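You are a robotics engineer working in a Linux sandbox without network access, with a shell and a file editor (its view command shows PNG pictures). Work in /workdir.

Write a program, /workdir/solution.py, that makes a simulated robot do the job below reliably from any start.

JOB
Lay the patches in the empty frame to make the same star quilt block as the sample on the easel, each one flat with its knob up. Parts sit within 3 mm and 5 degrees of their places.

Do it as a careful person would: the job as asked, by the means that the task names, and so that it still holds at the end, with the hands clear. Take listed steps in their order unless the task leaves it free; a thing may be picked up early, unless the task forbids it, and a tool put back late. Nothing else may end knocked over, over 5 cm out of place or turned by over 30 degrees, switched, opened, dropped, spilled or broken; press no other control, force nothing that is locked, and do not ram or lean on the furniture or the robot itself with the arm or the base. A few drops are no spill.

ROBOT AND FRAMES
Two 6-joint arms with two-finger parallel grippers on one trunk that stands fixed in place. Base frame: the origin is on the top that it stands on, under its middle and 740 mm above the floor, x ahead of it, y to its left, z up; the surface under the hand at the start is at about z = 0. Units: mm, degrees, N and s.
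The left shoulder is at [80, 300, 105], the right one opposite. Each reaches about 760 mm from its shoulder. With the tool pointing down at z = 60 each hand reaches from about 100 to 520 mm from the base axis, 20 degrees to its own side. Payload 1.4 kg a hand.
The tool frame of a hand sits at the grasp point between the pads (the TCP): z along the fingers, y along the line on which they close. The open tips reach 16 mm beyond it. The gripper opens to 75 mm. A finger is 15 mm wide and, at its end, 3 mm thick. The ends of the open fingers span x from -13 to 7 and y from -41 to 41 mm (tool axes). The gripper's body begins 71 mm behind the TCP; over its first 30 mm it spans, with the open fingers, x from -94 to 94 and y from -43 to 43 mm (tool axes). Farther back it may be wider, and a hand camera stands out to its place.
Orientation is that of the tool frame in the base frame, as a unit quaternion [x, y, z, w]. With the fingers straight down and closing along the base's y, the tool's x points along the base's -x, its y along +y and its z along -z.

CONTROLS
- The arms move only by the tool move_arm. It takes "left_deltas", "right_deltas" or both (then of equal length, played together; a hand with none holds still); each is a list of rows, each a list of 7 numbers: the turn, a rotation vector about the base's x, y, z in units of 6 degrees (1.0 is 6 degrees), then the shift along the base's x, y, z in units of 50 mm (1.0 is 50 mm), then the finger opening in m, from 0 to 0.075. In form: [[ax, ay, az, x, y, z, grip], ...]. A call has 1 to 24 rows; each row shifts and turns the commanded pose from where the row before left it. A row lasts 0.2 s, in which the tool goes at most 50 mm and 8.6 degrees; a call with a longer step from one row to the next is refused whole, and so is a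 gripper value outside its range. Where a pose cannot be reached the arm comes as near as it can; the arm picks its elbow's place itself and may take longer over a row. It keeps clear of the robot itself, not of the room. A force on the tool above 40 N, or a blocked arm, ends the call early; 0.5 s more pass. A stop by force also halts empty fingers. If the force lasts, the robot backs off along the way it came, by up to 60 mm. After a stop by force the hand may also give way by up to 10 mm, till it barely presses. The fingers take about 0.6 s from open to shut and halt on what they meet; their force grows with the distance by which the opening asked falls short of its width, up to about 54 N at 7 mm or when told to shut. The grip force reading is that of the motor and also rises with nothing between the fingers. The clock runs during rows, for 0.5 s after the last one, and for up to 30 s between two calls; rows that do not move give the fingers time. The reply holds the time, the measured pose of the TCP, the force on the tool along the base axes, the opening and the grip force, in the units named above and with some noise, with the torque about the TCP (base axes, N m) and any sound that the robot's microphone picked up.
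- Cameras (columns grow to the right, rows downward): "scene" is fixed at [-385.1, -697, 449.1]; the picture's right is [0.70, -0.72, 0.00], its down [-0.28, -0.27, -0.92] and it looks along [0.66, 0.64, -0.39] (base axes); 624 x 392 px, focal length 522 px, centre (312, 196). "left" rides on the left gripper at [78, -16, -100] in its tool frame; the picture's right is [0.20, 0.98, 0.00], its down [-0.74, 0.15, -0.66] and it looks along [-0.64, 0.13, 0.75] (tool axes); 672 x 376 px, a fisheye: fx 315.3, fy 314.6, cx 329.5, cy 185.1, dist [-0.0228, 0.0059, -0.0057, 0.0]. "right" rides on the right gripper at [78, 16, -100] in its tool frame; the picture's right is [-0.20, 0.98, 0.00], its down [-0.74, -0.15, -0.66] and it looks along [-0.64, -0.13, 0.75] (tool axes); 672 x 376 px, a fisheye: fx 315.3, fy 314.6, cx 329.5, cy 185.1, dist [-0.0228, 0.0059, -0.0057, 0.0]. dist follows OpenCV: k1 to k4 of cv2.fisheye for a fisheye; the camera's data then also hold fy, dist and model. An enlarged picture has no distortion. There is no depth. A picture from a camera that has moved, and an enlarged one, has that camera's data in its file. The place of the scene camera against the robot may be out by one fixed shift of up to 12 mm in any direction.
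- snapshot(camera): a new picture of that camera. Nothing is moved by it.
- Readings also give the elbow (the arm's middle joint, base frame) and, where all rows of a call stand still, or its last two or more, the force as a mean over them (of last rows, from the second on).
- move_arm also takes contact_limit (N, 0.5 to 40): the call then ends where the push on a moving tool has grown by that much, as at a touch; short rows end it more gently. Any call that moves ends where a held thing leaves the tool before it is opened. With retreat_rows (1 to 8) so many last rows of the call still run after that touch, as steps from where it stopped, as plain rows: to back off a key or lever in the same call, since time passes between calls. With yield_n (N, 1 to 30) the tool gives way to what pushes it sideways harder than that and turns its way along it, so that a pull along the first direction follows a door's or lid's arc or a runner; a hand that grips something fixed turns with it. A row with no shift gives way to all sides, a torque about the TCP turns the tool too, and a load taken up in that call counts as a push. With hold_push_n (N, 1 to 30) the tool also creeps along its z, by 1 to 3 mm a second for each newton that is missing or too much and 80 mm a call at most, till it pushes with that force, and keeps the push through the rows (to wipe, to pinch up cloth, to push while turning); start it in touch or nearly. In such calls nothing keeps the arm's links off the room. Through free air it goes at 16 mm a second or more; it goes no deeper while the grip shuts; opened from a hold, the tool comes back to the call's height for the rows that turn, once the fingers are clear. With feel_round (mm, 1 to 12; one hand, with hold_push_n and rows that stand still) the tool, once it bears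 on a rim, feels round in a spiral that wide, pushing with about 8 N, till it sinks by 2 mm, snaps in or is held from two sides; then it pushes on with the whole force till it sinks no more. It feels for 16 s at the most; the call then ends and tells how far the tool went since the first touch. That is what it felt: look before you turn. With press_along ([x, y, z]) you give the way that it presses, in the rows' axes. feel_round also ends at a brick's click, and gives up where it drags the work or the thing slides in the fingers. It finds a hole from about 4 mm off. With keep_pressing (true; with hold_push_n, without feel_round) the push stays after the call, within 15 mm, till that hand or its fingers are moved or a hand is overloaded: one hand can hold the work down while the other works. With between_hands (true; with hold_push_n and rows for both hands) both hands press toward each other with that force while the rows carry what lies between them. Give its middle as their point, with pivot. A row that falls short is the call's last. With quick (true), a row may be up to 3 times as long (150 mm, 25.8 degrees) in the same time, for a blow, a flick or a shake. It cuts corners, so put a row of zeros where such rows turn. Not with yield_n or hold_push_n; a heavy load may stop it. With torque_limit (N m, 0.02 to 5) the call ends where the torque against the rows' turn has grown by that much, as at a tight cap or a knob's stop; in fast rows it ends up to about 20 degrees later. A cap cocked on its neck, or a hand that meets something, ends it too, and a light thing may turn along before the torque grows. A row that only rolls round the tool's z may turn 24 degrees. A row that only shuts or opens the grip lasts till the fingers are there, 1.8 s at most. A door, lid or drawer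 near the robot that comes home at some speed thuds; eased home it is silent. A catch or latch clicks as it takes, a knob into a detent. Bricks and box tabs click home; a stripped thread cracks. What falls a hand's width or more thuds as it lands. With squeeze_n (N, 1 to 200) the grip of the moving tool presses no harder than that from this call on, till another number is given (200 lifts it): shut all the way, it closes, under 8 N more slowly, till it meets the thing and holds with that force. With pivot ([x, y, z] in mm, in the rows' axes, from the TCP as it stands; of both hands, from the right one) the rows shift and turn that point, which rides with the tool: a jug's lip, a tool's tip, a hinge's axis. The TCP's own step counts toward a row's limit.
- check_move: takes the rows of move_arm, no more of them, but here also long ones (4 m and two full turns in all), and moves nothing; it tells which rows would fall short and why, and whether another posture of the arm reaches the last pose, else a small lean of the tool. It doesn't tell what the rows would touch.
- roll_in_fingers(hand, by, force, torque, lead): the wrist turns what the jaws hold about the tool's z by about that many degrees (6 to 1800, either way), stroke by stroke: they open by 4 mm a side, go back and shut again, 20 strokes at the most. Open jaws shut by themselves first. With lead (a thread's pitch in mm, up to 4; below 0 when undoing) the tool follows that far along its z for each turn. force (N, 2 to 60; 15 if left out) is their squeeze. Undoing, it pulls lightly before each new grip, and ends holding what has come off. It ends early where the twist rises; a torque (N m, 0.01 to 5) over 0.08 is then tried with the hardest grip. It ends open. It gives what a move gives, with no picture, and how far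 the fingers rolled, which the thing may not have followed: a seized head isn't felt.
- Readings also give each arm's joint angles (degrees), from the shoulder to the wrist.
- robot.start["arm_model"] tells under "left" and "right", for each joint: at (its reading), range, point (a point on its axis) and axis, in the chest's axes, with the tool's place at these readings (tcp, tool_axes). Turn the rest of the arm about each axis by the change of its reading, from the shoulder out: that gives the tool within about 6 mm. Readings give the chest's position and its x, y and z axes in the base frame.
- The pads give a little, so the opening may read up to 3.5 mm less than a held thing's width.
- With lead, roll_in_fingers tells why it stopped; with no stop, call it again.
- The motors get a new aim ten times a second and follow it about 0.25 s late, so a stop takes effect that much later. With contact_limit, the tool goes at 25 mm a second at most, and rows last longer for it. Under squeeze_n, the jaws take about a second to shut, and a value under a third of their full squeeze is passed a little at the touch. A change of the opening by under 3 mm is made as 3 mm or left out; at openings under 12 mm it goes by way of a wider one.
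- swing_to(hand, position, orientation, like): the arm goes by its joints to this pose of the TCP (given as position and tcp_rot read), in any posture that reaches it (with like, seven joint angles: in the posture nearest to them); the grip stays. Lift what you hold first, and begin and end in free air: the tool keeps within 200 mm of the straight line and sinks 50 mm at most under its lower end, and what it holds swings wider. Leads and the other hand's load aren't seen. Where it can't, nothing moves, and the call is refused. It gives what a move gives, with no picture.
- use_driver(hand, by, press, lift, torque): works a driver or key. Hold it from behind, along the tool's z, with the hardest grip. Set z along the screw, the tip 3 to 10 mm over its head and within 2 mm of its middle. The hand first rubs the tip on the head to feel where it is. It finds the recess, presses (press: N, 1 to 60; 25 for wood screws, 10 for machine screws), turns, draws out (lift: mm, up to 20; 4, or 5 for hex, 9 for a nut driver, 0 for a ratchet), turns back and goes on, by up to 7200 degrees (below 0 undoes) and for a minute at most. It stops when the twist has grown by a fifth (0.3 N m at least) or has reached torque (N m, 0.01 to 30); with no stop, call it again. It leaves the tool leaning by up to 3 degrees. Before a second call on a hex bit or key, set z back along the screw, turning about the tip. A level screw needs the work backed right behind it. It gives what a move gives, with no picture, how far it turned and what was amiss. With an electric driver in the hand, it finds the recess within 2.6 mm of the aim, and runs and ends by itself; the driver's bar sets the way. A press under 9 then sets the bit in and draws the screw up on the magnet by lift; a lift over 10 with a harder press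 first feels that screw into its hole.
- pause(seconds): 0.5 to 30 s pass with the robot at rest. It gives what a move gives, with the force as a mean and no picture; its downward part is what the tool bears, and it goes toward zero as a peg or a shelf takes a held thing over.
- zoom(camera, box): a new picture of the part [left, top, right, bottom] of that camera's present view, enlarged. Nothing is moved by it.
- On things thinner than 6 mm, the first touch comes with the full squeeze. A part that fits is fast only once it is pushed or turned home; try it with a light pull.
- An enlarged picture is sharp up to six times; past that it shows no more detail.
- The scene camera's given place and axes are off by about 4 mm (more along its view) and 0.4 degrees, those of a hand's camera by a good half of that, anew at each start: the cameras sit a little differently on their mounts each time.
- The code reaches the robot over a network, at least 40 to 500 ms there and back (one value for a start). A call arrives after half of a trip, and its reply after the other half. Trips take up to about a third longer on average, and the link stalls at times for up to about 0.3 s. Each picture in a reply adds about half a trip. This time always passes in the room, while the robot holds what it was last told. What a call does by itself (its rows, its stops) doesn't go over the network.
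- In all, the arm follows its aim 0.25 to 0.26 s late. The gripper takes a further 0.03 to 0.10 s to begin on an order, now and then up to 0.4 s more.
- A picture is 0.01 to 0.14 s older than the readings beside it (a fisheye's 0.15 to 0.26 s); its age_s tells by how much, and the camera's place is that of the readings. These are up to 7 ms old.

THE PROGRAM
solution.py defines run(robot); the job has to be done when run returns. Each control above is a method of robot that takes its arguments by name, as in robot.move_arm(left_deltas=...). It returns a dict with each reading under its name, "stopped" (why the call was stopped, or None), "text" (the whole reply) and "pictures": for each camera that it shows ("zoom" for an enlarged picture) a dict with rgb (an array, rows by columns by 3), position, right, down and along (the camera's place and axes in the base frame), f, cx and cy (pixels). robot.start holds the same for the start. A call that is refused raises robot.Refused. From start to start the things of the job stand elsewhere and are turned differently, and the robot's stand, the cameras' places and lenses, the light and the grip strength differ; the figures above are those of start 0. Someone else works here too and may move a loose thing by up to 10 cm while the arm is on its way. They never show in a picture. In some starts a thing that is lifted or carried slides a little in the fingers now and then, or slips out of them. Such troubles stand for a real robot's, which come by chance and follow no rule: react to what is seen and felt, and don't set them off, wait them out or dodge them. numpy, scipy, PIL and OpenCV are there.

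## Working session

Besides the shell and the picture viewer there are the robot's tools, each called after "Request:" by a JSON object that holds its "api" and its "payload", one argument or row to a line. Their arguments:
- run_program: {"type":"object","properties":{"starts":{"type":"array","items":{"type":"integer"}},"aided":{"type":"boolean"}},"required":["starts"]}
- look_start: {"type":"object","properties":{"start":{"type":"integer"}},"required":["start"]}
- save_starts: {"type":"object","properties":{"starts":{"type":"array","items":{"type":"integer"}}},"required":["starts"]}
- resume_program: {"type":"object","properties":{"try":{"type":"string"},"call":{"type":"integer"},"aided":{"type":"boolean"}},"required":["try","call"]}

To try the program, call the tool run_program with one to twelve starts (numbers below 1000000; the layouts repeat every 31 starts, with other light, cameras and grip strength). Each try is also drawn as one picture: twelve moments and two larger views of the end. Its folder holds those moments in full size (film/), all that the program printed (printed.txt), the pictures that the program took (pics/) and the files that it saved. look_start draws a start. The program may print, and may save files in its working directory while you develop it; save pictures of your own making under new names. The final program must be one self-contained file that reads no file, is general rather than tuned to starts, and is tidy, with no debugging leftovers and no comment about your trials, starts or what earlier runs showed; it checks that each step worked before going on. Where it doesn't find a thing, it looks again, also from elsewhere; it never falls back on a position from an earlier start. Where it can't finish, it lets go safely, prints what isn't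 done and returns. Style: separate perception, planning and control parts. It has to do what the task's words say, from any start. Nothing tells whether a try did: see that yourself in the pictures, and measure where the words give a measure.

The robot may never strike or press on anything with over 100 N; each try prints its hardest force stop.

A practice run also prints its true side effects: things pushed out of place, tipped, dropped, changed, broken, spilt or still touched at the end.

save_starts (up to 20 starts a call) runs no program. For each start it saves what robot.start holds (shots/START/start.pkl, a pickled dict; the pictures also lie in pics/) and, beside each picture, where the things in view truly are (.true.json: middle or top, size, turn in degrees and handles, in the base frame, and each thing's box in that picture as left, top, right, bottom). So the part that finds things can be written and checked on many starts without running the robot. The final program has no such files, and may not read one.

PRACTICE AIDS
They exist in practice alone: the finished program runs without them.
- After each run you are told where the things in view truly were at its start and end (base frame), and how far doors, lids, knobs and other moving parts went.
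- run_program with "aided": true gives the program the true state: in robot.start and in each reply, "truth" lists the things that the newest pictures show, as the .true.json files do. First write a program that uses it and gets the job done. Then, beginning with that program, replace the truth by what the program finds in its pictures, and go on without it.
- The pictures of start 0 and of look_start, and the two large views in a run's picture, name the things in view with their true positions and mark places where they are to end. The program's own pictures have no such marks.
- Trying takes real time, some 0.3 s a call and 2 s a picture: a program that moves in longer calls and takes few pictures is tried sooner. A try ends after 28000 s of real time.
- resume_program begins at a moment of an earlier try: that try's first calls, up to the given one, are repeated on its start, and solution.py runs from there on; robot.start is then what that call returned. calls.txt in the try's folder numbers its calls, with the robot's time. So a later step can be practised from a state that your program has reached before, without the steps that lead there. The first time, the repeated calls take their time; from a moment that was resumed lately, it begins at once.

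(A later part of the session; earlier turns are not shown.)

Request:
{"api": "run_program", "payload": {
  "starts": [105,113,120,122,123,100,108,121]
}}

```text
start 105: the program ran to its end; ended at 1103 s after 524 calls; force stops 0; side effects: none; picture: runs/025_start105/film.png
truly, at the start (base frame, mm): centre patch middle [515.0, 163.0, 11.0], turned -132.0 degrees; blue point patch middle [130.0, -29.0, 11.0], turned -9.0 degrees; blue point patch middle [301.0, -438.0, 11.0], turned 65.0 degrees; blue point patch middle [388.0, 180.0, 11.0], turned 120.0 degrees; blue point patch middle [121.0, 112.0, 11.0], turned 66.0 degrees; green point patch middle [166.0, -376.0, 11.0], turned 165.0 degrees; green point patch middle [223.0, 327.0, 11.0], turned -36.0 degrees; green point patch middle [293.0, 210.0, 11.0], turned -86.0 degrees; green point patch middle [91.0, -179.0, 11.0], turned 90.0 degrees; large triangle patch middle [511.0, 422.0, 11.0], turned -83.0 degrees; large triangle patch middle [423.0, -219.0, 11.0], turned -174.0 degrees; large triangle patch middle [450.0, -372.0, 11.0], turned -42.0 degrees; large triangle patch middle [499.0, -99.0, 11.0], turned 140.0 degrees; corner patch middle [263.0, -165.0, 11.0], turned 104.0 degrees; corner patch middle [33.0, 96.0, 11.0], turned 26.0 degrees; corner patch middle [372.0, 405.0, 11.0], turned -76.0 degrees
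truly, at the end (base frame, mm): centre patch middle [311.0, -1.0, 19.0], turned -180.0 degrees; blue point patch middle [243.0, -23.0, 19.0], turned 90.0 degrees; blue point patch middle [334.0, -68.0, 19.0], turned 180.0 degrees; blue point patch middle [378.0, 24.0, 19.0], turned -90.0 degrees; blue point patch middle [286.0, 65.0, 19.0], turned 0.0 degrees; green point patch middle [286.0, -67.0, 19.0], turned -180.0 degrees; green point patch middle [333.0, 66.0, 19.0], turned 0.0 degrees; green point patch middle [377.0, -24.0, 19.0], turned -90.0 degrees; green point patch middle [244.0, 24.0, 19.0], turned 90.0 degrees; large triangle patch middle [309.0, 68.0, 19.0], turned 0.0 degrees; large triangle patch middle [378.0, 1.0, 19.0], turned -90.0 degrees; large triangle patch middle [241.0, 1.0, 19.0], turned 90.0 degrees; large triangle patch middle [310.0, -69.0, 19.0], turned -180.0 degrees; corner patch middle [242.0, 68.0, 19.0], turned -180.0 degrees; corner patch middle [378.0, -68.0, 19.0], turned 0.0 degrees; corner patch middle [378.0, 68.0, 19.0], turned -90.0 degrees
laid 17 worst 1.6

start 113: the program ran to its end; ended at 848 s after 420 calls; force stops 0; side effects: none; picture: runs/025_start113/film.png
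truly, at the start (base frame, mm): centre patch middle [539.0, -152.0, 11.0], turned -65.0 degrees; blue point patch middle [147.0, 15.0, 11.0], turned -12.0 degrees; blue point patch middle [43.0, -537.0, 11.0], turned -161.0 degrees; blue point patch middle [77.0, -159.0, 11.0], turned -96.0 degrees; blue point patch middle [153.0, -254.0, 11.0], turned 37.0 degrees; green point patch middle [215.0, -593.0, 11.0], turned -47.0 degrees; green point patch middle [354.0, -148.0, 11.0], turned 179.0 degrees; green point patch middle [176.0, 89.0, 11.0], turned 95.0 degrees; green point patch middle [249.0, -688.0, 11.0], turned -123.0 degrees; large triangle patch middle [392.0, -3.0, 11.0], turned -61.0 degrees; large triangle patch middle [372.0, -515.0, 11.0], turned 128.0 degrees; large triangle patch middle [507.0, -597.0, 11.0], turned -65.0 degrees; large triangle patch middle [481.0, -309.0, 11.0], turned -115.0 degrees; corner patch middle [495.0, -484.0, 11.0], turned -99.0 degrees; corner patch middle [287.0, 39.0, 11.0], turned 19.0 degrees; corner patch middle [79.0, -66.0, 11.0], turned -170.0 degrees
truly, at the end (base frame, mm): centre patch middle [311.0, -301.0, 19.0], turned -90.0 degrees; blue point patch middle [378.0, -276.0, 19.0], turned -90.0 degrees; blue point patch middle [244.0, -323.0, 19.0], turned 90.0 degrees; blue point patch middle [287.0, -233.0, 19.0], turned 0.0 degrees; blue point patch middle [333.0, -367.0, 19.0], turned -180.0 degrees; green point patch middle [244.0, -278.0, 19.0], turned 90.0 degrees; green point patch middle [377.0, -324.0, 19.0], turned -90.0 degrees; green point patch middle [333.0, -233.0, 19.0], turned 0.0 degrees; green point patch middle [286.0, -367.0, 19.0], turned 180.0 degrees; large triangle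 patch middle [379.0, -301.0, 19.0], turned -90.0 degrees; large triangle patch middle [309.0, -232.0, 19.0], turned 0.0 degrees; large triangle patch middle [310.0, -369.0, 19.0], turned -180.0 degrees; large triangle patch middle [241.0, -301.0, 19.0], turned 90.0 degrees; corner patch middle [242.0, -368.0, 19.0], turned 0.0 degrees; corner patch middle [378.0, -232.0, 19.0], turned 0.0 degrees; corner patch middle [378.0, -368.0, 19.0], turned 90.0 degrees
laid 17 worst 2.1

start 120: the program ran to its end; ended at 975 s after 505 calls; force stops 0; side effects: none; picture: runs/025_start120/film.png
truly, at the start (base frame, mm): centre patch middle [526.0, 9.0, 11.0], turned 115.0 degrees; blue point patch middle [358.0, 25.0, 11.0], turned -155.0 degrees; blue point patch middle [149.0, -388.0, 11.0], turned 110.0 degrees; blue point patch middle [205.0, 94.0, 11.0], turned -18.0 degrees; blue point patch middle [320.0, -393.0, 11.0], turned 158.0 degrees; green point patch middle [297.0, -462.0, 11.0], turned -108.0 degrees; green point patch middle [243.0, 231.0, 11.0], turned 156.0 degrees; green point patch middle [373.0, -46.0, 11.0], turned 104.0 degrees; green point patch middle [419.0, -509.0, 11.0], turned 62.0 degrees; large triangle patch middle [452.0, 186.0, 11.0], turned 127.0 degrees; large triangle patch middle [404.0, -401.0, 11.0], turned 104.0 degrees; large triangle patch middle [384.0, -635.0, 11.0], turned 23.0 degrees; large triangle patch middle [485.0, -258.0, 11.0], turned 6.0 degrees; corner patch middle [504.0, -360.0, 11.0], turned -75.0 degrees; corner patch middle [61.0, -89.0, 11.0], turned -53.0 degrees; corner patch middle [127.0, 54.0, 11.0], turned 151.0 degrees
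truly, at the end (base frame, mm): centre patch middle [310.0, -199.0, 19.0], turned -90.0 degrees; blue point patch middle [332.0, -266.0, 19.0], turned 180.0 degrees; blue point patch middle [243.0, -224.0, 19.0], turned 90.0 degrees; blue point patch middle [376.0, -177.0, 19.0], turned -90.0 degrees; blue point patch middle [286.0, -132.0, 19.0], turned -1.0 degrees; green point patch middle [243.0, -176.0, 19.0], turned 90.0 degrees; green point patch middle [286.0, -266.0, 19.0], turned -180.0 degrees; green point patch middle [334.0, -133.0, 19.0], turned 0.0 degrees; green point patch middle [377.0, -223.0, 19.0], turned -91.0 degrees; large triangle patch middle [310.0, -268.0, 19.0], turned 180.0 degrees; large triangle patch middle [379.0, -199.0, 19.0], turned -90.0 degrees; large triangle patch middle [242.0, -199.0, 19.0], turned 90.0 degrees; large triangle patch middle [310.0, -132.0, 19.0], turned 0.0 degrees; corner patch middle [378.0, -268.0, 19.0], turned 180.0 degrees; corner patch middle [242.0, -268.0, 19.0], turned 90.0 degrees; corner patch middle [378.0, -132.0, 19.0], turned 90.0 degrees
laid 17 worst 1.3

start 122: the program ran to its end; ended at 886 s after 466 calls; force stops 0; side effects: none; picture: runs/025_start122/film.png
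truly, at the start (base frame, mm): centre patch middle [530.0, 311.0, 11.0], turned -176.0 degrees; blue point patch middle [467.0, 33.0, 11.0], turned -157.0 degrees; blue point patch middle [548.0, -108.0, 11.0], turned 68.0 degrees; blue point patch middle [187.0, 449.0, 11.0], turned -11.0 degrees; blue point patch middle [388.0, -148.0, 11.0], turned -15.0 degrees; green point patch middle [451.0, 567.0, 11.0], turned -116.0 degrees; green point patch middle [365.0, 561.0, 11.0], turned 50.0 degrees; green point patch middle [335.0, -71.0, 11.0], turned 5.0 degrees; large triangle patch middle [402.0, 430.0, 11.0], turned -168.0 degrees; large triangle patch middle [481.0, -315.0, 11.0], turned -157.0 degrees; large triangle patch middle [302.0, -321.0, 11.0], turned -90.0 degrees; large triangle patch middle [119.0, -20.0, 11.0], turned -121.0 degrees; corner patch middle [318.0, -183.0, 11.0], turned -12.0 degrees; corner patch middle [121.0, 100.0, 11.0], turned 118.0 degrees; corner patch middle [375.0, 261.0, 11.0], turned -73.0 degrees; corner patch middle [470.0, -179.0, 11.0], turned 77.0 degrees
truly, at the end (base frame, mm): centre patch middle [310.0, 99.0, 19.0], turned 180.0 degrees; blue point patch middle [287.0, 166.0, 19.0], turned 0.0 degrees; blue point patch middle [332.0, 32.0, 19.0], turned -180.0 degrees; blue point patch middle [377.0, 125.0, 19.0], turned -89.0 degrees; blue point patch middle [244.0, 78.0, 19.0], turned 90.0 degrees; green point patch middle [286.0, 32.0, 19.0], turned 180.0 degrees; green point patch middle [243.0, 123.0, 19.0], turned 90.0 degrees; green point patch middle [333.0, 165.0, 19.0], turned 0.0 degrees; green point patch middle [378.0, 76.0, 19.0], turned -91.0 degrees; large triangle patch middle [378.0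, 99.0, 19.0], turned -90.0 degrees; large triangle patch middle [242.0, 99.0, 19.0], turned 90.0 degrees; large triangle patch middle [309.0, 31.0, 19.0], turned 180.0 degrees; large triangle patch middle [310.0, 169.0, 19.0], turned 0.0 degrees; corner patch middle [242.0, 32.0, 19.0], turned 90.0 degrees; corner patch middle [242.0, 168.0, 19.0], turned 180.0 degrees; corner patch middle [378.0, 168.0, 19.0], turned -90.0 degrees
laid 17 worst 1.6

start 123: the program ran to its end; ended at 1068 s after 507 calls; force stops 0; side effects: none; picture: runs/025_start123/film.png
truly, at the start (base frame, mm): centre patch middle [421.0, 96.0, 11.0], turned -173.0 degrees; blue point patch middle [158.0, 40.0, 11.0], turned 169.0 degrees; blue point patch middle [400.0, -509.0, 11.0], turned -179.0 degrees; blue point patch middle [94.0, 110.0, 11.0], turned -14.0 degrees; green point patch middle [449.0, -435.0, 11.0], turned 43.0 degrees; green point patch middle [311.0, 57.0, 11.0], turned -34.0 degrees; green point patch middle [197.0, 125.0, 11.0], turned -98.0 degrees; green point patch middle [508.0, -195.0, 11.0], turned 116.0 degrees; large triangle patch middle [360.0, 335.0, 11.0], turned -112.0 degrees; large triangle patch middle [504.0, -330.0, 11.0], turned -164.0 degrees; large triangle patch middle [324.0, -391.0, 11.0], turned -3.0 degrees; large triangle patch middle [320.0, -286.0, 11.0], turned -3.0 degrees; corner patch middle [158.0, -57.0, 11.0], turned -72.0 degrees; corner patch middle [384.0, 219.0, 11.0], turned 163.0 degrees; corner patch middle [254.0, 314.0, 11.0], turned -94.0 degrees; corner patch middle [227.0, -404.0, 11.0], turned 22.0 degrees
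truly, at the end (base frame, mm): centre patch middle [310.0, -101.0, 19.0], turned 180.0 degrees; blue point patch middle [287.0, -33.0, 19.0], turned 0.0 degrees; blue point patch middle [377.0, -77.0, 19.0], turned -91.0 degrees; blue point patch middle [243.0, -123.0, 19.0], turned 90.0 degrees; blue point patch middle [334.0, -168.0, 19.0], turned 179.0 degrees; green point patch middle [377.0, -123.0, 19.0], turned -89.0 degrees; green point patch middle [334.0, -33.0, 19.0], turned 0.0 degrees; green point patch middle [243.0, -77.0, 19.0], turned 90.0 degrees; green point patch middle [287.0, -167.0, 19.0], turned 180.0 degrees; large triangle patch middle [309.0, -32.0, 19.0], turned -1.0 degrees; large triangle patch middle [311.0, -169.0, 19.0], turned 180.0 degrees; large triangle patch middle [242.0, -100.0, 19.0], turned 90.0 degrees; large triangle patch middle [378.0, -100.0, 19.0], turned -90.0 degrees; corner patch middle [242.0, -32.0, 19.0], turned 0.0 degrees; corner patch middle [378.0, -32.0, 19.0], turned 180.0 degrees; corner patch middle [378.0, -168.0, 19.0], turned 90.0 degrees
laid 17 worst 1.5

start 100: the program ran to its end; ended at 1286 s after 619 calls; force stops 0; side effects: none; picture: runs/025_start100/film.png
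truly, at the start (base frame, mm): centre patch middle [457.0, 357.0, 11.0], turned -79.0 degrees; blue point patch middle [229.0, 138.0, 11.0], turned -88.0 degrees; blue point patch middle [91.0, -52.0, 11.0], turned 139.0 degrees; blue point patch middle [333.0, 293.0, 11.0], turned 117.0 degrees; blue point patch middle [142.0, -369.0, 11.0], turned -17.0 degrees; green point patch middle [186.0, -296.0, 11.0], turned 137.0 degrees; green point patch middle [157.0, 238.0, 11.0], turned -158.0 degrees; green point patch middle [461.0, 138.0, 11.0], turned 89.0 degrees; green point patch middle [457.0, -472.0, 11.0], turned -58.0 degrees; large triangle patch middle [331.0, 394.0, 11.0], turned 145.0 degrees; large triangle patch middle [424.0, -242.0, 11.0], turned 81.0 degrees; large triangle patch middle [432.0, -364.0, 11.0], turned -176.0 degrees; large triangle patch middle [498.0, -121.0, 11.0], turned -35.0 degrees; corner patch middle [323.0, -400.0, 11.0], turned -43.0 degrees; corner patch middle [151.0, 28.0, 11.0], turned 6.0 degrees; corner patch middle [504.0, 25.0, 11.0], turned -87.0 degrees
truly, at the end (base frame, mm): centre patch middle [311.0, -49.0, 19.0], turned 90.0 degrees; blue point patch middle [287.0, 17.0, 19.0], turned 0.0 degrees; blue point patch middle [244.0, -74.0, 19.0], turned 90.0 degrees; blue point patch middle [377.0, -25.0, 19.0], turned -91.0 degrees; blue point patch middle [334.0, -116.0, 19.0], turned 180.0 degrees; green point patch middle [244.0, -27.0, 19.0], turned 90.0 degrees; green point patch middle [288.0, -116.0, 19.0], turned 180.0 degrees; green point patch middle [333.0, 16.0, 19.0], turned 0.0 degrees; green point patch middle [378.0, -72.0, 19.0], turned -90.0 degrees; large triangle patch middle [309.0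, 18.0, 19.0], turned 0.0 degrees; large triangle patch middle [379.0, -49.0, 19.0], turned -90.0 degrees; large triangle patch middle [242.0, -50.0, 19.0], turned 89.0 degrees; large triangle patch middle [309.0, -119.0, 19.0], turned 180.0 degrees; corner patch middle [378.0, -118.0, 19.0], turned 90.0 degrees; corner patch middle [378.0, 18.0, 19.0], turned 0.0 degrees; corner patch middle [242.0, -118.0, 19.0], turned 90.0 degrees
laid 17 worst 2.3

start 108: the program ran to its end; ended at 1223 s after 641 calls; force stops 0; side effects: none; picture: runs/025_start108/film.png
truly, at the start (base frame, mm): centre patch middle [512.0, 301.0, 11.0], turned -178.0 degrees; blue point patch middle [378.0, 285.0, 11.0], turned 173.0 degrees; blue point patch middle [257.0, -405.0, 11.0], turned 96.0 degrees; blue point patch middle [355.0, 184.0, 11.0], turned 146.0 degrees; blue point patch middle [512.0, -186.0, 11.0], turned -64.0 degrees; green point patch middle [475.0, -375.0, 11.0], turned -137.0 degrees; green point patch middle [273.0, 374.0, 11.0], turned -130.0 degrees; green point patch middle [424.0, 392.0, 11.0], turned 29.0 degrees; green point patch middle [95.0, -125.0, 11.0], turned 109.0 degrees; large triangle patch middle [501.0, 76.0, 11.0], turned 116.0 degrees; large triangle patch middle [123.0, 21.0, 11.0], turned 114.0 degrees; large triangle patch middle [218.0, -259.0, 11.0], turned 177.0 degrees; large triangle patch middle [519.0, -60.0, 11.0], turned -88.0 degrees; corner patch middle [363.0, -352.0, 11.0], turned 161.0 degrees; corner patch middle [119.0, 203.0, 11.0], turned 74.0 degrees; corner patch middle [423.0, -274.0, 11.0], turned -42.0 degrees
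truly, at the end (base frame, mm): centre patch middle [310.0, 1.0, 19.0], turned -180.0 degrees; blue point patch middle [376.0, 24.0, 19.0], turned -90.0 degrees; blue point patch middle [243.0, -24.0, 19.0], turned 90.0 degrees; blue point patch middle [287.0, 68.0, 19.0], turned 0.0 degrees; blue point patch middle [335.0, -66.0, 19.0], turned 180.0 degrees; green point patch middle [287.0, -67.0, 19.0], turned 180.0 degrees; green point patch middle [335.0, 67.0, 19.0], turned 0.0 degrees; green point patch middle [377.0, -23.0, 19.0], turned -90.0 degrees; green point patch middle [242.0, 22.0, 19.0], turned 90.0 degrees; large triangle patch middle [310.0, 68.0, 19.0], turned 0.0 degrees; large triangle patch middle [378.0, 0.0, 19.0], turned -90.0 degrees; large triangle patch middle [242.0, -2.0, 19.0], turned 90.0 degrees; large triangle patch middle [311.0, -69.0, 19.0], turned -180.0 degrees; corner patch middle [242.0, -68.0, 19.0], turned -90.0 degrees; corner patch middle [378.0, 68.0, 19.0], turned -180.0 degrees; corner patch middle [378.0, -68.0, 19.0], turned 90.0 degrees
laid 17 worst 1.8

start 121: the program ran to its end; ended at 965 s after 505 calls; force stops 0; side effects: qb left3 is still touched; picture: runs/025_start121/film.png
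truly, at the start (base frame, mm): centre patch middle [385.0, 81.0, 11.0], turned 12.0 degrees; blue point patch middle [240.0, 129.0, 11.0], turned -61.0 degrees; blue point patch middle [372.0, -535.0, 11.0], turned -85.0 degrees; blue point patch middle [212.0, 24.0, 11.0], turned 21.0 degrees; blue point patch middle [163.0, -308.0, 11.0], turned -90.0 degrees; green point patch middle [184.0, -481.0, 11.0], turned 28.0 degrees; green point patch middle [170.0, 224.0, 11.0], turned -170.0 degrees; green point patch middle [514.0, -258.0, 11.0], turned 152.0 degrees; green point patch middle [428.0, -344.0, 11.0], turned -22.0 degrees; large triangle patch middle [446.0, 239.0, 11.0], turned 4.0 degrees; large triangle patch middle [506.0, -120.0, 11.0], turned -6.0 degrees; large triangle patch middle [145.0, -576.0, 11.0], turned -72.0 degrees; large triangle patch middle [342.0, -441.0, 11.0], turned -177.0 degrees; corner patch middle [467.0, -517.0, 11.0], turned -40.0 degrees; corner patch middle [510.0, 25.0, 11.0], turned -76.0 degrees; corner patch middle [515.0, -340.0, 11.0], turned 88.0 degrees
truly, at the end (base frame, mm): centre patch middle [310.0, -150.0, 19.0], turned 0.0 degrees; blue point patch middle [288.0, -83.0, 19.0], turned 0.0 degrees; blue point patch middle [243.0, -174.0, 19.0], turned 90.0 degrees; blue point patch middle [378.0, -126.0, 19.0], turned -90.0 degrees; blue point patch middle [213.0, -465.0, 116.0], turned -76.0 degrees; green point patch middle [333.0, -84.0, 19.0], turned 0.0 degrees; green point patch middle [289.0, -217.0, 19.0], turned -180.0 degrees; green point patch middle [377.0, -174.0, 19.0], turned -90.0 degrees; large triangle patch middle [311.0, -218.0, 19.0], turned 180.0 degrees; large triangle patch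 middle [311.0, -81.0, 19.0], turned 0.0 degrees; large triangle patch middle [242.0, -150.0, 19.0], turned 90.0 degrees; large triangle patch middle [378.0, -151.0, 19.0], turned -90.0 degrees; corner patch middle [242.0, -218.0, 19.0], turned 90.0 degrees; corner patch middle [378.0, -82.0, 19.0], turned -90.0 degrees; corner patch middle [378.0, -218.0, 19.0], turned -90.0 degrees; ribbon reel middle [290.0, 400.0, 14.0], turned -90.0 degrees
Not done: the right arm stopped: out of reach.
Not done: a blue patch is not in the frame.
laid 16 worst 1.6
```

```bash
cd /workdir; python3 dev/ev.py 025; ls runs 2>/dev/null | tail -5; ls; wc -l src/*.py
```

```text
== 025_start100
46/p20 corL(141,28) blocked 
100/p36 corR(313,-402) T:right arm stopped: stopped in row  sx4 K[p42 0.78 (236,-118,6)] 
123/p42 corR* CLEAR(236,-118) s 
335/p96 cenL(451,354) T:left arm stopped: stopped in row 9 s 
490/p139 greR(176,-286) NRx3 
570/p158 greL(186,191) INSPECT
== 025_start105
95/p34 corR(316,-345) T:right arm stopped: stopped in row  sx4 K[p40 0.79 (236,-66,8)] 
119/p40 corR* CLEAR(236,-66) s 
484/p144 greR(149,-364) INSPECT
== 025_start108
139/p45 corL(120,206) blockedx4 T:corner does not go in 
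214/p64 corR(251,-161) pk[p65 0.0] T:corner is not where it was s 
590/p171 bluR(269,-409) INSPECT
== 025_start113
125/p45 larR(486,-305) pk[p46 0.05] T:large is not where it was s 
388/p124 bluR(154,-263) INSPECT
== 025_start120
467/p140 greR(218,128) INSPECT
== 025_start121
236/p77 larR(346,192) pk[p78 0.61] T:large is not where it was s 
247/p79 larR*(346,193) pk[p80 0.68] T:large is not where it was s 
443/p135 greL*(160,230) pk[p136 0.0] T:green is not where it was s 
452/p137 greR(162,144) NR 
474/p144 bluR*(150,-302) T:right arm stopped: out of reachx21
== 025_start122
181/p60 larR(472,-319) INSPECT 
415/p132 bluR(542,-121) pk[p133 0.6] T:blue is not where it was sx2 
424/p135 bluR(545,-119) INSPECT
== 025_start123
199/p65 larR(317,-387) INSPECT 
385/p125 bluR(78,104) T:fingers do not get down beside kno s 
421/p133 bluR(79,102) T:fingers do not get down beside kno s 
436/p135 bluR(79,102) T:fingers do not get down beside kno s 
472/p144 bluR(160,-280) INSPECT
025_start113
025_start120
025_start121
025_start122
025_start123
dev
pics
runs
shots
solution.py
src
start0
  221 src/a_base.py
  124 src/b_things.py
  377 src/c_see.py
  329 src/d_find.py
  206 src/e_plan.py
  158 src/f_control.py
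  515 src/g_job.py
 1930 total
```

```bash
cd /workdir; cat src/g_job.py
```

```text
# ======================================================================================
# The job
# ======================================================================================

# Viewpoints about an arm's own axis: azimuth, radius, height, roll and lean.
SURVEY = [(0, 300, 130, 0, 0), (-15, 370, 120, -70, 0), (-35, 360, 170, 0, 20),
          (-65, 260, 130, -60, 0), (-30, 190, 125, 0, 0), (30, 190, 125, 0, 0),
          (65, 230, 130, 75, 0), (42, 340, 165, 0, 18), (25, 340, 120, 70, 0),
          (5, 330, 190, 0, 22)]
SECOND_SURVEY = [(-20, 380, 130, -20, 15), (-50, 360, 120, 0, 8), (0, 200, 140, 80, 0),
                 (55, 300, 140, -30, 0), (30, 370, 130, 0, 10), (0, 300, 130, -45, 0)]
LOOKS_BEHIND = [(90, 180, 130, 100, 0), (-100, 210, 130, -90, 0)]
SAMPLE_LOOKS = [(azimuth, 400, 215, 0, 58) for azimuth in (-30, -10, 10, 25, 40)]
PARKED = (-50, 210, 130, 0, 0)
# Spots at which to look for a missing patch: radius, then azimuths.
SEARCH_RINGS = {530: (-42, -20, 2, 25), 360: (-70, -35, 0, 35), 190: (-100, -45, 10, 65)}
STAGES = (("corner",), ("large",), ("centre",), ("blue", "green"))
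HOVER = THICKNESS + 3.0
ASLANT = 4.0 * DEG
SLID_FAR = doubt(2.5, 2.5, 6.0, 8.0)
FALLEN_HEIGHTS = np.arange(0, 23, 2.0)
MOST_STEPS, MOST_TROUBLES, MOST_TRIES = 120, 24, 4


class Held:
    """A patch in the fingers, kept in the axes of the hand's camera."""

    def __init__(self, arm, kind, origin):
        self.arm, self.kind, self.origin = arm, kind, origin
        self.in_tool = inverse(arm.pose) @ origin
        self.in_camera, self.pattern = None, None

    def study(self):
        """Measure how it lies in the fingers; until then, only the place of its knob is sure."""
        picture = self.arm.look(NEAR)
        patch = Thing(self.kind, picture.tool @ self.in_tool)
        self.remember(picture, self.measure(picture, patch, doubt(2.0, 1.5, 1.5, 4.0)))

    def tool_for(self, pose):
        return pose @ inverse(self.in_tool)

    def remember(self, picture, patch):
        self.in_camera = inverse(picture.pose) @ patch.pose
        self.in_tool = inverse(picture.tool) @ patch.pose
        self.pattern = pattern_of(picture, patch)
        #D show(picture, patch)

    def measure(self, picture, patch, spread, others=()):
        found = fit(picture, patch, spread, others)
        if support_of(found) < 0.8:
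            wider = fit(picture, patch, SLID_FAR, others)
            if support_of(wider) > min(support_of(found) + 0.25, 0.9):
                found, spread = wider, SLID_FAR
        #D note('inhand', found and (difference(found.pose, patch.pose) * UN, found.support, found.shown))
        if not self.arm.holds or support_of(found) < 0.5:
            raise Trouble(f"the {self.kind} patch is not seen in the hand")
        return Thing(self.kind, with_knob_rim(picture, found, spread))

    def seen_in(self, picture, neighbours=(), resting=False):
        """The patch in a new picture; it is measured anew only if it has slid in the fingers."""
        patch = Thing(self.kind, picture.pose @ self.in_camera)
        self.in_tool = inverse(picture.tool) @ patch.pose
        if has_moved(picture, patch, self.pattern, 0.9 if resting else 0.45):
            patch = self.measure(picture, patch, doubt(0.5, 0.5, 0.7, 1.0), neighbours)
            if not resting:
                self.remember(picture, patch)
        #D show(picture, patch)
        return patch

    def rests_on_floor(self, pose):
        """Correct its depth, which one picture tells least well; the pose is in the frame's axes."""
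        ray = apply(inverse(self.in_camera), np.zeros(3)) - [0, 0, THICKNESS]
        step = pose_of(place=ray / ray[2] * min(FLOOR + 0.6 - pose[2, 3], 0))
        self.in_camera, self.in_tool = self.in_camera @ step, self.in_tool @ step
        return pose @ step


class Job:
    def __init__(self, robot):
        self.arms = [Arm(robot, hand) for hand in HANDS]
        self.planner = Planner(self.arms)
        self.frame, self.loose, self.places, self.bare = None, [], [], None
        self.busy, self.held = None, None
        self.frame_here = None         # the frame's pose as the busy hand first saw it from close by
        self.last_seen = None          # where a patch that has gone missing was last
        self.unfound = 0               # how many patches the last search did not find
        self.inspected = False

    def use(self, arm):
        """Let one arm work, with the other out of its way."""
        if self.busy not in (None, arm):
            self.busy.travel(self.busy.polar(*PARKED))
        self.busy = arm

    def pictures(self, views, box=WIDE):
        """Pictures from these arms' poses; a pose that is not reached is left out."""
        for arm, tool in views:
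            try:
                self.use(arm)
                arm.grip = 20.0
                arm.travel(tool)
            except Trouble:
                continue
            yield arm.look(box)

    def viewpoints(self, table):
        return [(arm, arm.polar(*at)) for arm in self.arms for at in table]

    def laid(self, frame_pose, but=None):
        return [Thing(place.kind, frame_pose @ place.laid) for place in self.places
                if place.laid is not None and place is not but]

    def missing(self):
        known = Counter(patch.kind for patch in self.loose + self.laid(self.frame.pose))
        return list((Counter(COUNTS) - known).elements())

    # ---- looking round ----

    def survey(self):
        pictures = []
        for table in (SURVEY, SECOND_SURVEY):
            pictures += self.pictures(self.viewpoints(table))
            self.frame, self.loose = chart(self.arms, pictures)
            #D note('chart', len(self.loose), self.frame and self.frame.pose[:2, 3], [a.errors[:6] / DEG for a in self.arms]); keep('chart', self.frame, self.loose, [a.errors for a in self.arms], [p.pose for p in pictures])
            if self.frame:
                break
        else:
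            raise Trouble("the empty frame was not found")
        self.frame.pose = flat_pose(*self.frame.pose[:2, 3], wrap(yaw_of(self.frame.pose), np.pi / 2))
        self.bare = bare_table(pictures, self.loose)

    def study_sample(self):
        """Read which colour each point of the star has."""
        views = self.viewpoints(SAMPLE_LOOKS)
        views.sort(key=lambda view: abs(apply(view[1], [0, 0, 230])[1] - self.frame.pose[1, 3]))
        votes = 0
        for picture in self.pictures(views, AHEAD):
            seen = read_sample(picture)
            #D note('sample', (), seen and (seen[0][:3, 3], seen[0][:3, 2], ''.join('?bg'[v] for v, (k, _) in zip(seen[1], star_places()) if not k)))
            if seen:
                votes = votes + seen[1]
                places = [Place(kind or {1: "blue", -1: "green"}.get(np.sign(vote)), pose)
                          for vote, (kind, pose) in zip(votes, star_places())]
                if Counter(place.kind for place in places) == COUNTS:
                    self.places = places
                    self.planner.solids.append(easel_solid(seen[0]))
                    return
        raise Trouble("the sample could not be read")

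    def look_for_patches(self, views):
        """Add the missing patches that lie flat on the table in these views; gives the pictures."""
        pictures = []
        for picture in self.pictures(views):
            pictures.append(picture)
            for sighting in find_patches(picture, tilt=1.0):
                self.add_loose(Thing(sighting.kind, sighting.on_table))
            #D note('search', self.missing())
            if len(self.missing()) <= self.unfound:
                break
        return pictures

    def look_round(self, spot):
        """Look at a spot from all sides; gives a patch that lies there aslant or in the frame."""
        pictures = self.look_for_patches(self.planner.views(spot, 4, 100))
        if len(self.missing()) <= self.unfound:
            return None
        for picture in pictures:
            if np.linalg.norm(spot - self.frame.pose[:2, 3]) < 200:
                with suppress(Trouble):
                    picture.pose = self.frame.pose @ inverse(self.sight_frame(picture)) @ picture.pose
            for patch in self.loose + self.laid(self.frame.pose):
                picture.hide(apply(patch.pose, patch.shape.knob))
        for kind in dict.fromkeys(self.missing()):
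            pose = find_knob(pictures, kind, spot, 130.0, FALLEN_HEIGHTS)
            if pose is not None:
                return Thing(kind, pose)
        return None

    def sweep(self, near):
        """Views of the whole table, beginning near a spot."""
        spots = [arm.polar(azimuth, radius, 0)[:2, 3] for radius, azimuths in SEARCH_RINGS.items()
                 for arm in self.arms for azimuth in azimuths]
        for spot in sorted(spots, key=lambda spot: np.linalg.norm(spot - near)):
            yield from self.planner.views(spot, 1, 100)
        yield from self.viewpoints(LOOKS_BEHIND + SECOND_SURVEY)

    def search(self):
        """Look for missing patches: where one was last, in the frame, then all over the table."""
        middle = self.frame.pose[:2, 3]
        spots = [] if self.last_seen is None else [self.last_seen, middle]
        for spot in spots:
            if fallen := self.look_round(spot):
                self.clear_away(fallen)
                return
            if len(self.missing()) <= self.unfound:
                return
        self.look_for_patches(self.sweep([*spots, middle][0]))
        self.unfound = len(self.missing())

    def add_loose(self, patch):
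        known = any(distance(patch.pose, other.pose) < 22 for other in self.loose)
        if patch.kind in self.missing() and not known and not overlap(patch, self.frame):
            self.loose.append(patch)

    def sight_frame(self, picture, again=False, but=None):
        """The frame's pose as this picture shows it; the pale and bright patches in it help."""
        found, starts = None, [(self.frame.pose, doubt(2.5, 2.5, 0.6, 0.7))]
        if again:
            starts.insert(0, (self.frame_here, doubt(1.0, 1.0, 0.25, 0.25)))
        for pose, spread in starts:
            if support_of(found) < 0.7:
                laid = self.laid(pose, but)
                riders = [patch for patch in laid if patch.shape is not POINT]
                others = [patch for patch in laid if patch.shape is POINT]
                found = max(found, fit(picture, Thing("frame", pose), spread, others, riders),
                            key=support_of)
        #D note('frame', found and (difference(found.pose, self.frame.pose) * UN, found.support, found.shown))
        if support_of(found) < 0.6:
            raise Trouble("the frame is not where it was")
        #D show(picture, Thing('frame', found.pose))
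        if not again:
            self.frame_here = found.pose
        return found.pose

    def measure(self, picture, frame, place):
        """The fit, in the frame's axes, of a laid patch of which the picture shows enough; or None."""
        patch, others = Thing(place.kind, frame @ place.laid), self.laid(frame, place)
        if patch.shape is POINT:
            found = fit_knob(picture, patch)
        else:
            found = fit(picture, patch, doubt(1.0, 0.3, 0.2, 1.5), others)
        if not found or found.shown < 0.5:
            return None
        #D show(picture, Thing(place.kind, found.pose))
        if not looks_like(picture, Thing(place.kind, found.pose), others):
            found.support = 0.0
        found.pose = levelled(inverse(frame) @ found.pose, FLOOR)
        return found

    def inspect(self):
        """Measure the laid patches from several sides; where views disagree, one is not lying flat."""
        seen = {place: [] for place in self.places if place.laid is not None}
        for picture in self.pictures(self.planner.views(self.frame.pose[:2, 3], 5, 100)):
            with suppress(Trouble):
                frame = self.sight_frame(picture)
                for place, fits in seen.items():
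                    if found := self.measure(picture, frame, place):
                        fits.append(found)
        for place, fits in seen.items():
            steps = [difference(found.pose, place.laid) for found in fits if found.support > 0.6]
            #D note('inspect', place.kind, (difference(place.laid, place.pose) * UN)[:2], [((difference(f.pose, place.laid) * UN)[[0, 1, 5]], f.support) for f in fits])
            middle = np.median([*steps, np.zeros(6)], 0)
            agreeing = sum(np.hypot(*(step - middle)[:2]) < 1.3 for step in steps)
            place.laid = nudged(place.laid, middle)
            if len(fits) > 1 and agreeing < len(fits) / 2 and place.tries < MOST_TRIES:
                #D note('UNCLEAR', place.kind, place.pose[:2, 3])
                self.last_seen, place.laid = (self.frame.pose @ place.laid)[:2, 3], None
        self.inspected = True
        #D note('BLOCK', [(difference(p.laid, p.pose) * UN)[:2] for p in seen if p.laid is not None]); keep('block', [(p.kind, p.pose, p.laid) for p in self.places])

    # ---- taking and carrying ----

    def reach_over(self, move):
        self.use(move.arm)
        move.arm.grip = OPEN
        move.arm.travel(raised(move.patch.pose @ move.grip, APPROACH))
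        self.last_seen = move.patch.pose[:2, 3]

    def pinch(self, move, pose):
        """Grip the knob of the patch that lies at this pose, and lift it."""
        arm = move.arm
        arm.settle(raised(pose @ move.grip, 16), 2.0)
        arm.come_down(pose @ move.grip, 16)
        held = Held(arm, move.patch.kind, pose)
        if inverse(held.in_tool)[2, 3] > move.grip[2, 3] + 6:
            raise Trouble("the fingers do not get down beside the knob")
        arm.set_grip(0.0)
        if not arm.holds:
            raise Trouble("the fingers missed the knob")
        self.held = held
        arm.rise(14)

    def take(self, move):
        """Take a patch that lies flat on the table, after a close look, and measure it in the hand."""
        patch = move.patch
        self.reach_over(move)
        self.loose.remove(patch)
        picture = move.arm.look(NEAR)
        found = fit(picture, patch, doubt(3.5, 2.0, 0.8, 4.0))
        #D note('pick', found and (difference(found.pose, patch.pose) * UN, found.support, found.shown))
        if support_of(found) < 0.7 or not looks_like(picture, Thing(patch.kind, found.pose)):
            raise Trouble(f"the {patch.kind} patch is not where it was")
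        #D show(picture, Thing(patch.kind, found.pose))
        self.pinch(move, levelled(found.pose, found.pose[2, 3]))
        self.held.study()

    def clear_away(self, patch):
        """Carry a patch that lies amiss to a free spot on the table, going by its knob alone."""
        self.last_seen = patch.pose[:2, 3]
        move = self.best_move([patch], [])
        if move is None:
            raise Trouble(f"a {patch.kind} patch lies out of reach")
        #D note('MOVE', patch.kind, move.arm.hand, move.cost, patch.pose[:2, 3], move.goal[:2, 3], 'relay CLEAR', 'lean', np.arcsin(-move.grip[2, 0]) / DEG)
        self.reach_over(move)
        picture = move.arm.look(MIDDLE)
        if overlap(patch, self.frame):
            pose = self.sight_frame(picture) @ inverse(self.frame.pose) @ patch.pose
        else:
            pose = find_knob([picture], patch.kind, self.last_seen, 20.0, [patch.pose[2, 3]])
        if pose is None:
            raise Trouble(f"the {patch.kind} patch is not where it was")
        self.inspected = False
        self.pinch(move, raised(pose, 1.5))
        self.set_aside(raised(move.goal, 1.5))

    def let_go(self):
        arm, self.held = self.busy, None
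        arm.set_grip(OPEN - 3)
        arm.rise(26)

    def set_aside(self, pose):
        """Put the held patch down on the table; one that was not measured is then looked for."""
        held, arm = self.held, self.held.arm
        arm.travel(held.tool_for(raised(pose, 16)))
        if not arm.holds:
            raise Trouble(f"the {held.kind} patch has slipped out")
        if measured := held.pattern is not None:
            with suppress(Trouble):
                held.seen_in(arm.look(NEAR))
        arm.settle(held.tool_for(raised(pose, 12)), 2.5)
        arm.come_down(held.tool_for(pose), 12, press=2.5)
        if measured:
            self.loose.append(Thing(held.kind, levelled(arm.pose @ held.in_tool, pose[2, 3])))
        self.last_seen = pose[:2, 3]
        self.let_go()

    # ---- laying ----

    def glance(self, again=True, resting=False):
        """The frame's pose, and the held patch in the frame's axes."""
        picture = self.held.arm.look(MIDDLE)
        patch = self.held.seen_in(picture, self.laid(self.frame_here) if resting else (), resting)
        picture.hide(apply(patch.pose, np.vstack([patch.shape.corners, patch.shape.knob])))
        frame = self.sight_frame(picture, again)
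        return frame, inverse(frame) @ patch.pose

    def line_up(self, pose, frame):
        """Bring the held patch to a pose in free air over the frame; gives what glance gives."""
        for attempt in range(6):
            self.held.arm.settle(self.held.tool_for(frame @ pose), 0.7)
            frame, now = self.glance()
            #D note('hover', difference(pose, now) * UN)
            if size_of(difference(pose, now)) < 0.8 + 0.1 * attempt:
                break
        return frame, now

    def seat(self, place, goal):
        """Lower the held patch till it rests on the floor at its place; gives its pose there."""
        arm, outward = self.held.arm, place.outward
        entry = roomiest(Thing(place.kind, shifted(goal, -1.3 * outward)), self.laid(np.eye(4)))
        target = shifted(goal, 0.9 * outward) if outward.any() else entry
        #D note('entry', difference(entry, goal) * UN, min([9] + [gap_between(footprint(Thing(place.kind, entry)), footprint(o)) for o in self.laid(np.eye(4))]))
        arm.travel(self.held.tool_for(self.frame.pose @ raised(entry, 26)))
        frame, now = self.glance(again=False)
        allowed, over, blocked = 1.5 if SHAPES[place.kind] is POINT else 1.0, entry, 0
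        for attempt in range(8):
            frame, above = self.line_up(raised(over, HOVER), frame)
            arm.set_down(above[2, 3] - FLOOR, frame[:3, :3] @ outward * (7 + min(attempt, 3)))
            frame, now = self.glance(resting=True)
            #D note('down', difference(now, target) * UN)
            if now[2, 3] > FLOOR + 3.5 or tilt_of(now) > ASLANT:
                # It rests on a neighbour or a rail: go the way that it tips, or else try round about.
                tipped, blocked = np.r_[(now - above)[:2, 2], 0], blocked + 1
                if blocked == MOST_TRIES:
                    break
                if np.linalg.norm(tipped) > 2 * DEG:
                    over = shifted(over, 0.7 * tipped / np.linalg.norm(tipped))
                else:
                    over = shifted(entry, 0.9 * rot([0, 0, 120 * DEG * blocked])[0] - 0.9 * outward)
            else:
                now = self.held.rests_on_floor(now)
                miss = difference(target, now)
                if np.hypot(*miss[:2]) < allowed and abs(miss[5]) < 2 * DEG:
                    return levelled(now, FLOOR)
                over = shifted(over, 0.4 * miss[:3] * [1, 1, 0] * (outward == 0))
                allowed = min(allowed + 0.25, 2.0)
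            arm.rise(14)
        raise Trouble(f"the {place.kind} patch does not go in")

    def lay(self, place, goal):
        """Seat the held patch, let go of it, and see that it has stayed and shifted no other."""
        arm, self.inspected = self.held.arm, False
        place.laid, place.tries = self.seat(place, goal), place.tries + 1
        self.let_go()
        picture, stayed = arm.look(MIDDLE), False
        frame = self.sight_frame(picture, again=True, but=place)
        for other in self.places:
            if other is place or other.laid is not None and SHAPES[other.kind] is not POINT:
                found = self.measure(picture, frame, other)
                #D other is place and note('laid', found and (difference(found.pose, place.laid) * UN, found.support, found.shown))
                if support_of(found) > (0.65 if other is place else 0.85):
                    if other is not place or (stayed := distance(found.pose, place.laid) < 2.0):
                        other.laid = found.pose
        if not stayed:
            self.inspect()

    # ---- the order of work ----

    def spots(self, kind):
        return free_spots(self.bare, self.arms, [self.frame, *self.loose], kind)

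    def best_move(self, patches, places):
        """The best move for one of these patches whose grip the controller can get to, or None."""
        for _ in range(40):
            move = self.planner.choose(self.frame, patches, places, self.spots)
            if move is None:
                break
            self.use(move.arm)
            if move.arm.can_reach(move.patch.pose @ move.grip):
                return move
            self.planner.avoid(move.arm, move.patch.pose @ move.grip)
        return None

    def next_move(self):
        for kinds in STAGES:
            patches = [patch for patch in self.loose if patch.kind in kinds]
            places = [place for place in self.places if place.kind in kinds and place.laid is None]
            if move := self.best_move(patches, places):
                return move
        return None

    def step(self):
        """Do the next thing; gives False when nothing is left that can be done."""
        off = [place for place in self.places if place.laid is not None
               and place.tries < MOST_TRIES and place.is_off(2.4, 3.5)]
        self.unfound = min(self.unfound, len(self.missing()))
        if len(self.missing()) > self.unfound:
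            self.search()
        elif off:
            #D note('OFF', off[0].kind, difference(off[0].laid, off[0].pose) * UN)
            patch, off[0].laid = Thing(off[0].kind, self.frame.pose @ off[0].laid), None
            self.clear_away(patch)
        elif move := self.next_move():
            #D note('MOVE', move.patch.kind, move.arm.hand, move.cost, move.patch.pose[:2, 3], move.goal[:2, 3], 'lay' if move.place else 'relay', 'lean', np.arcsin(-move.grip[2, 0]) / DEG)
            self.take(move)
            if move.place:
                self.lay(move.place, move.goal)
            else:
                self.set_aside(move.goal)
        elif not self.inspected:
            self.inspect()
            self.unfound = 0
        else:
            return False
        return True

    def recover(self):
        """After a trouble: put down what is held, and get the empty hand clear."""
        arm, held = self.busy, self.held
        if held:
            self.last_seen = (arm.pose @ held.in_tool)[:2, 3]
            arm.rise(14)
        if held and arm.holds:
            pose = self.planner.parking(arm, arm.pose, inverse(held.in_tool), self.spots(held.kind))
            self.set_aside(held.origin if pose is None else pose)
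        else:
            self.let_go()

    def work(self):
        self.survey()
        self.study_sample()
        troubles, troubled = 0, False
        for _ in range(MOST_STEPS):
            try:
                if troubled:
                    self.recover()
                troubled = False
                if not self.step():
                    return
            except Trouble as trouble:
                #D note('TROUBLE', trouble)
                troubles, troubled = troubles + 1, True
                if troubles == MOST_TROUBLES:
                    raise
                self.planner.avoid(self.busy, self.busy.goal)

    def withdraw(self):
        """Put down what is still held, and park the arm that has been at work."""
        if self.held:
            with suppress(Trouble):
                self.recover()
        with suppress(Trouble):
            self.use(None)

    def left_undone(self):
        """A line for each place that is empty or whose patch is not within the tolerance."""
        for place in self.places:
            if place.laid is None:
                yield f"a {place.kind} patch is not in the frame"
            elif place.is_off(3.0, 5.0):
                yield f"a {place.kind} patch does not sit right"


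def run(robot):
    #D robot = record(robot)
    job = Job(robot)
    try:
        job.work()
    except Trouble as trouble:
        print(f"Not done: {trouble}.")
    job.withdraw()
    for line in job.left_undone():
        print(f"Not done: {line}.")
    #D finish(); print('laid', sum(p.laid is not None for p in job.places), 'worst', max([0] + [round(distance(p.laid, p.pose), 1) for p in job.places if p.laid is not None]))
```

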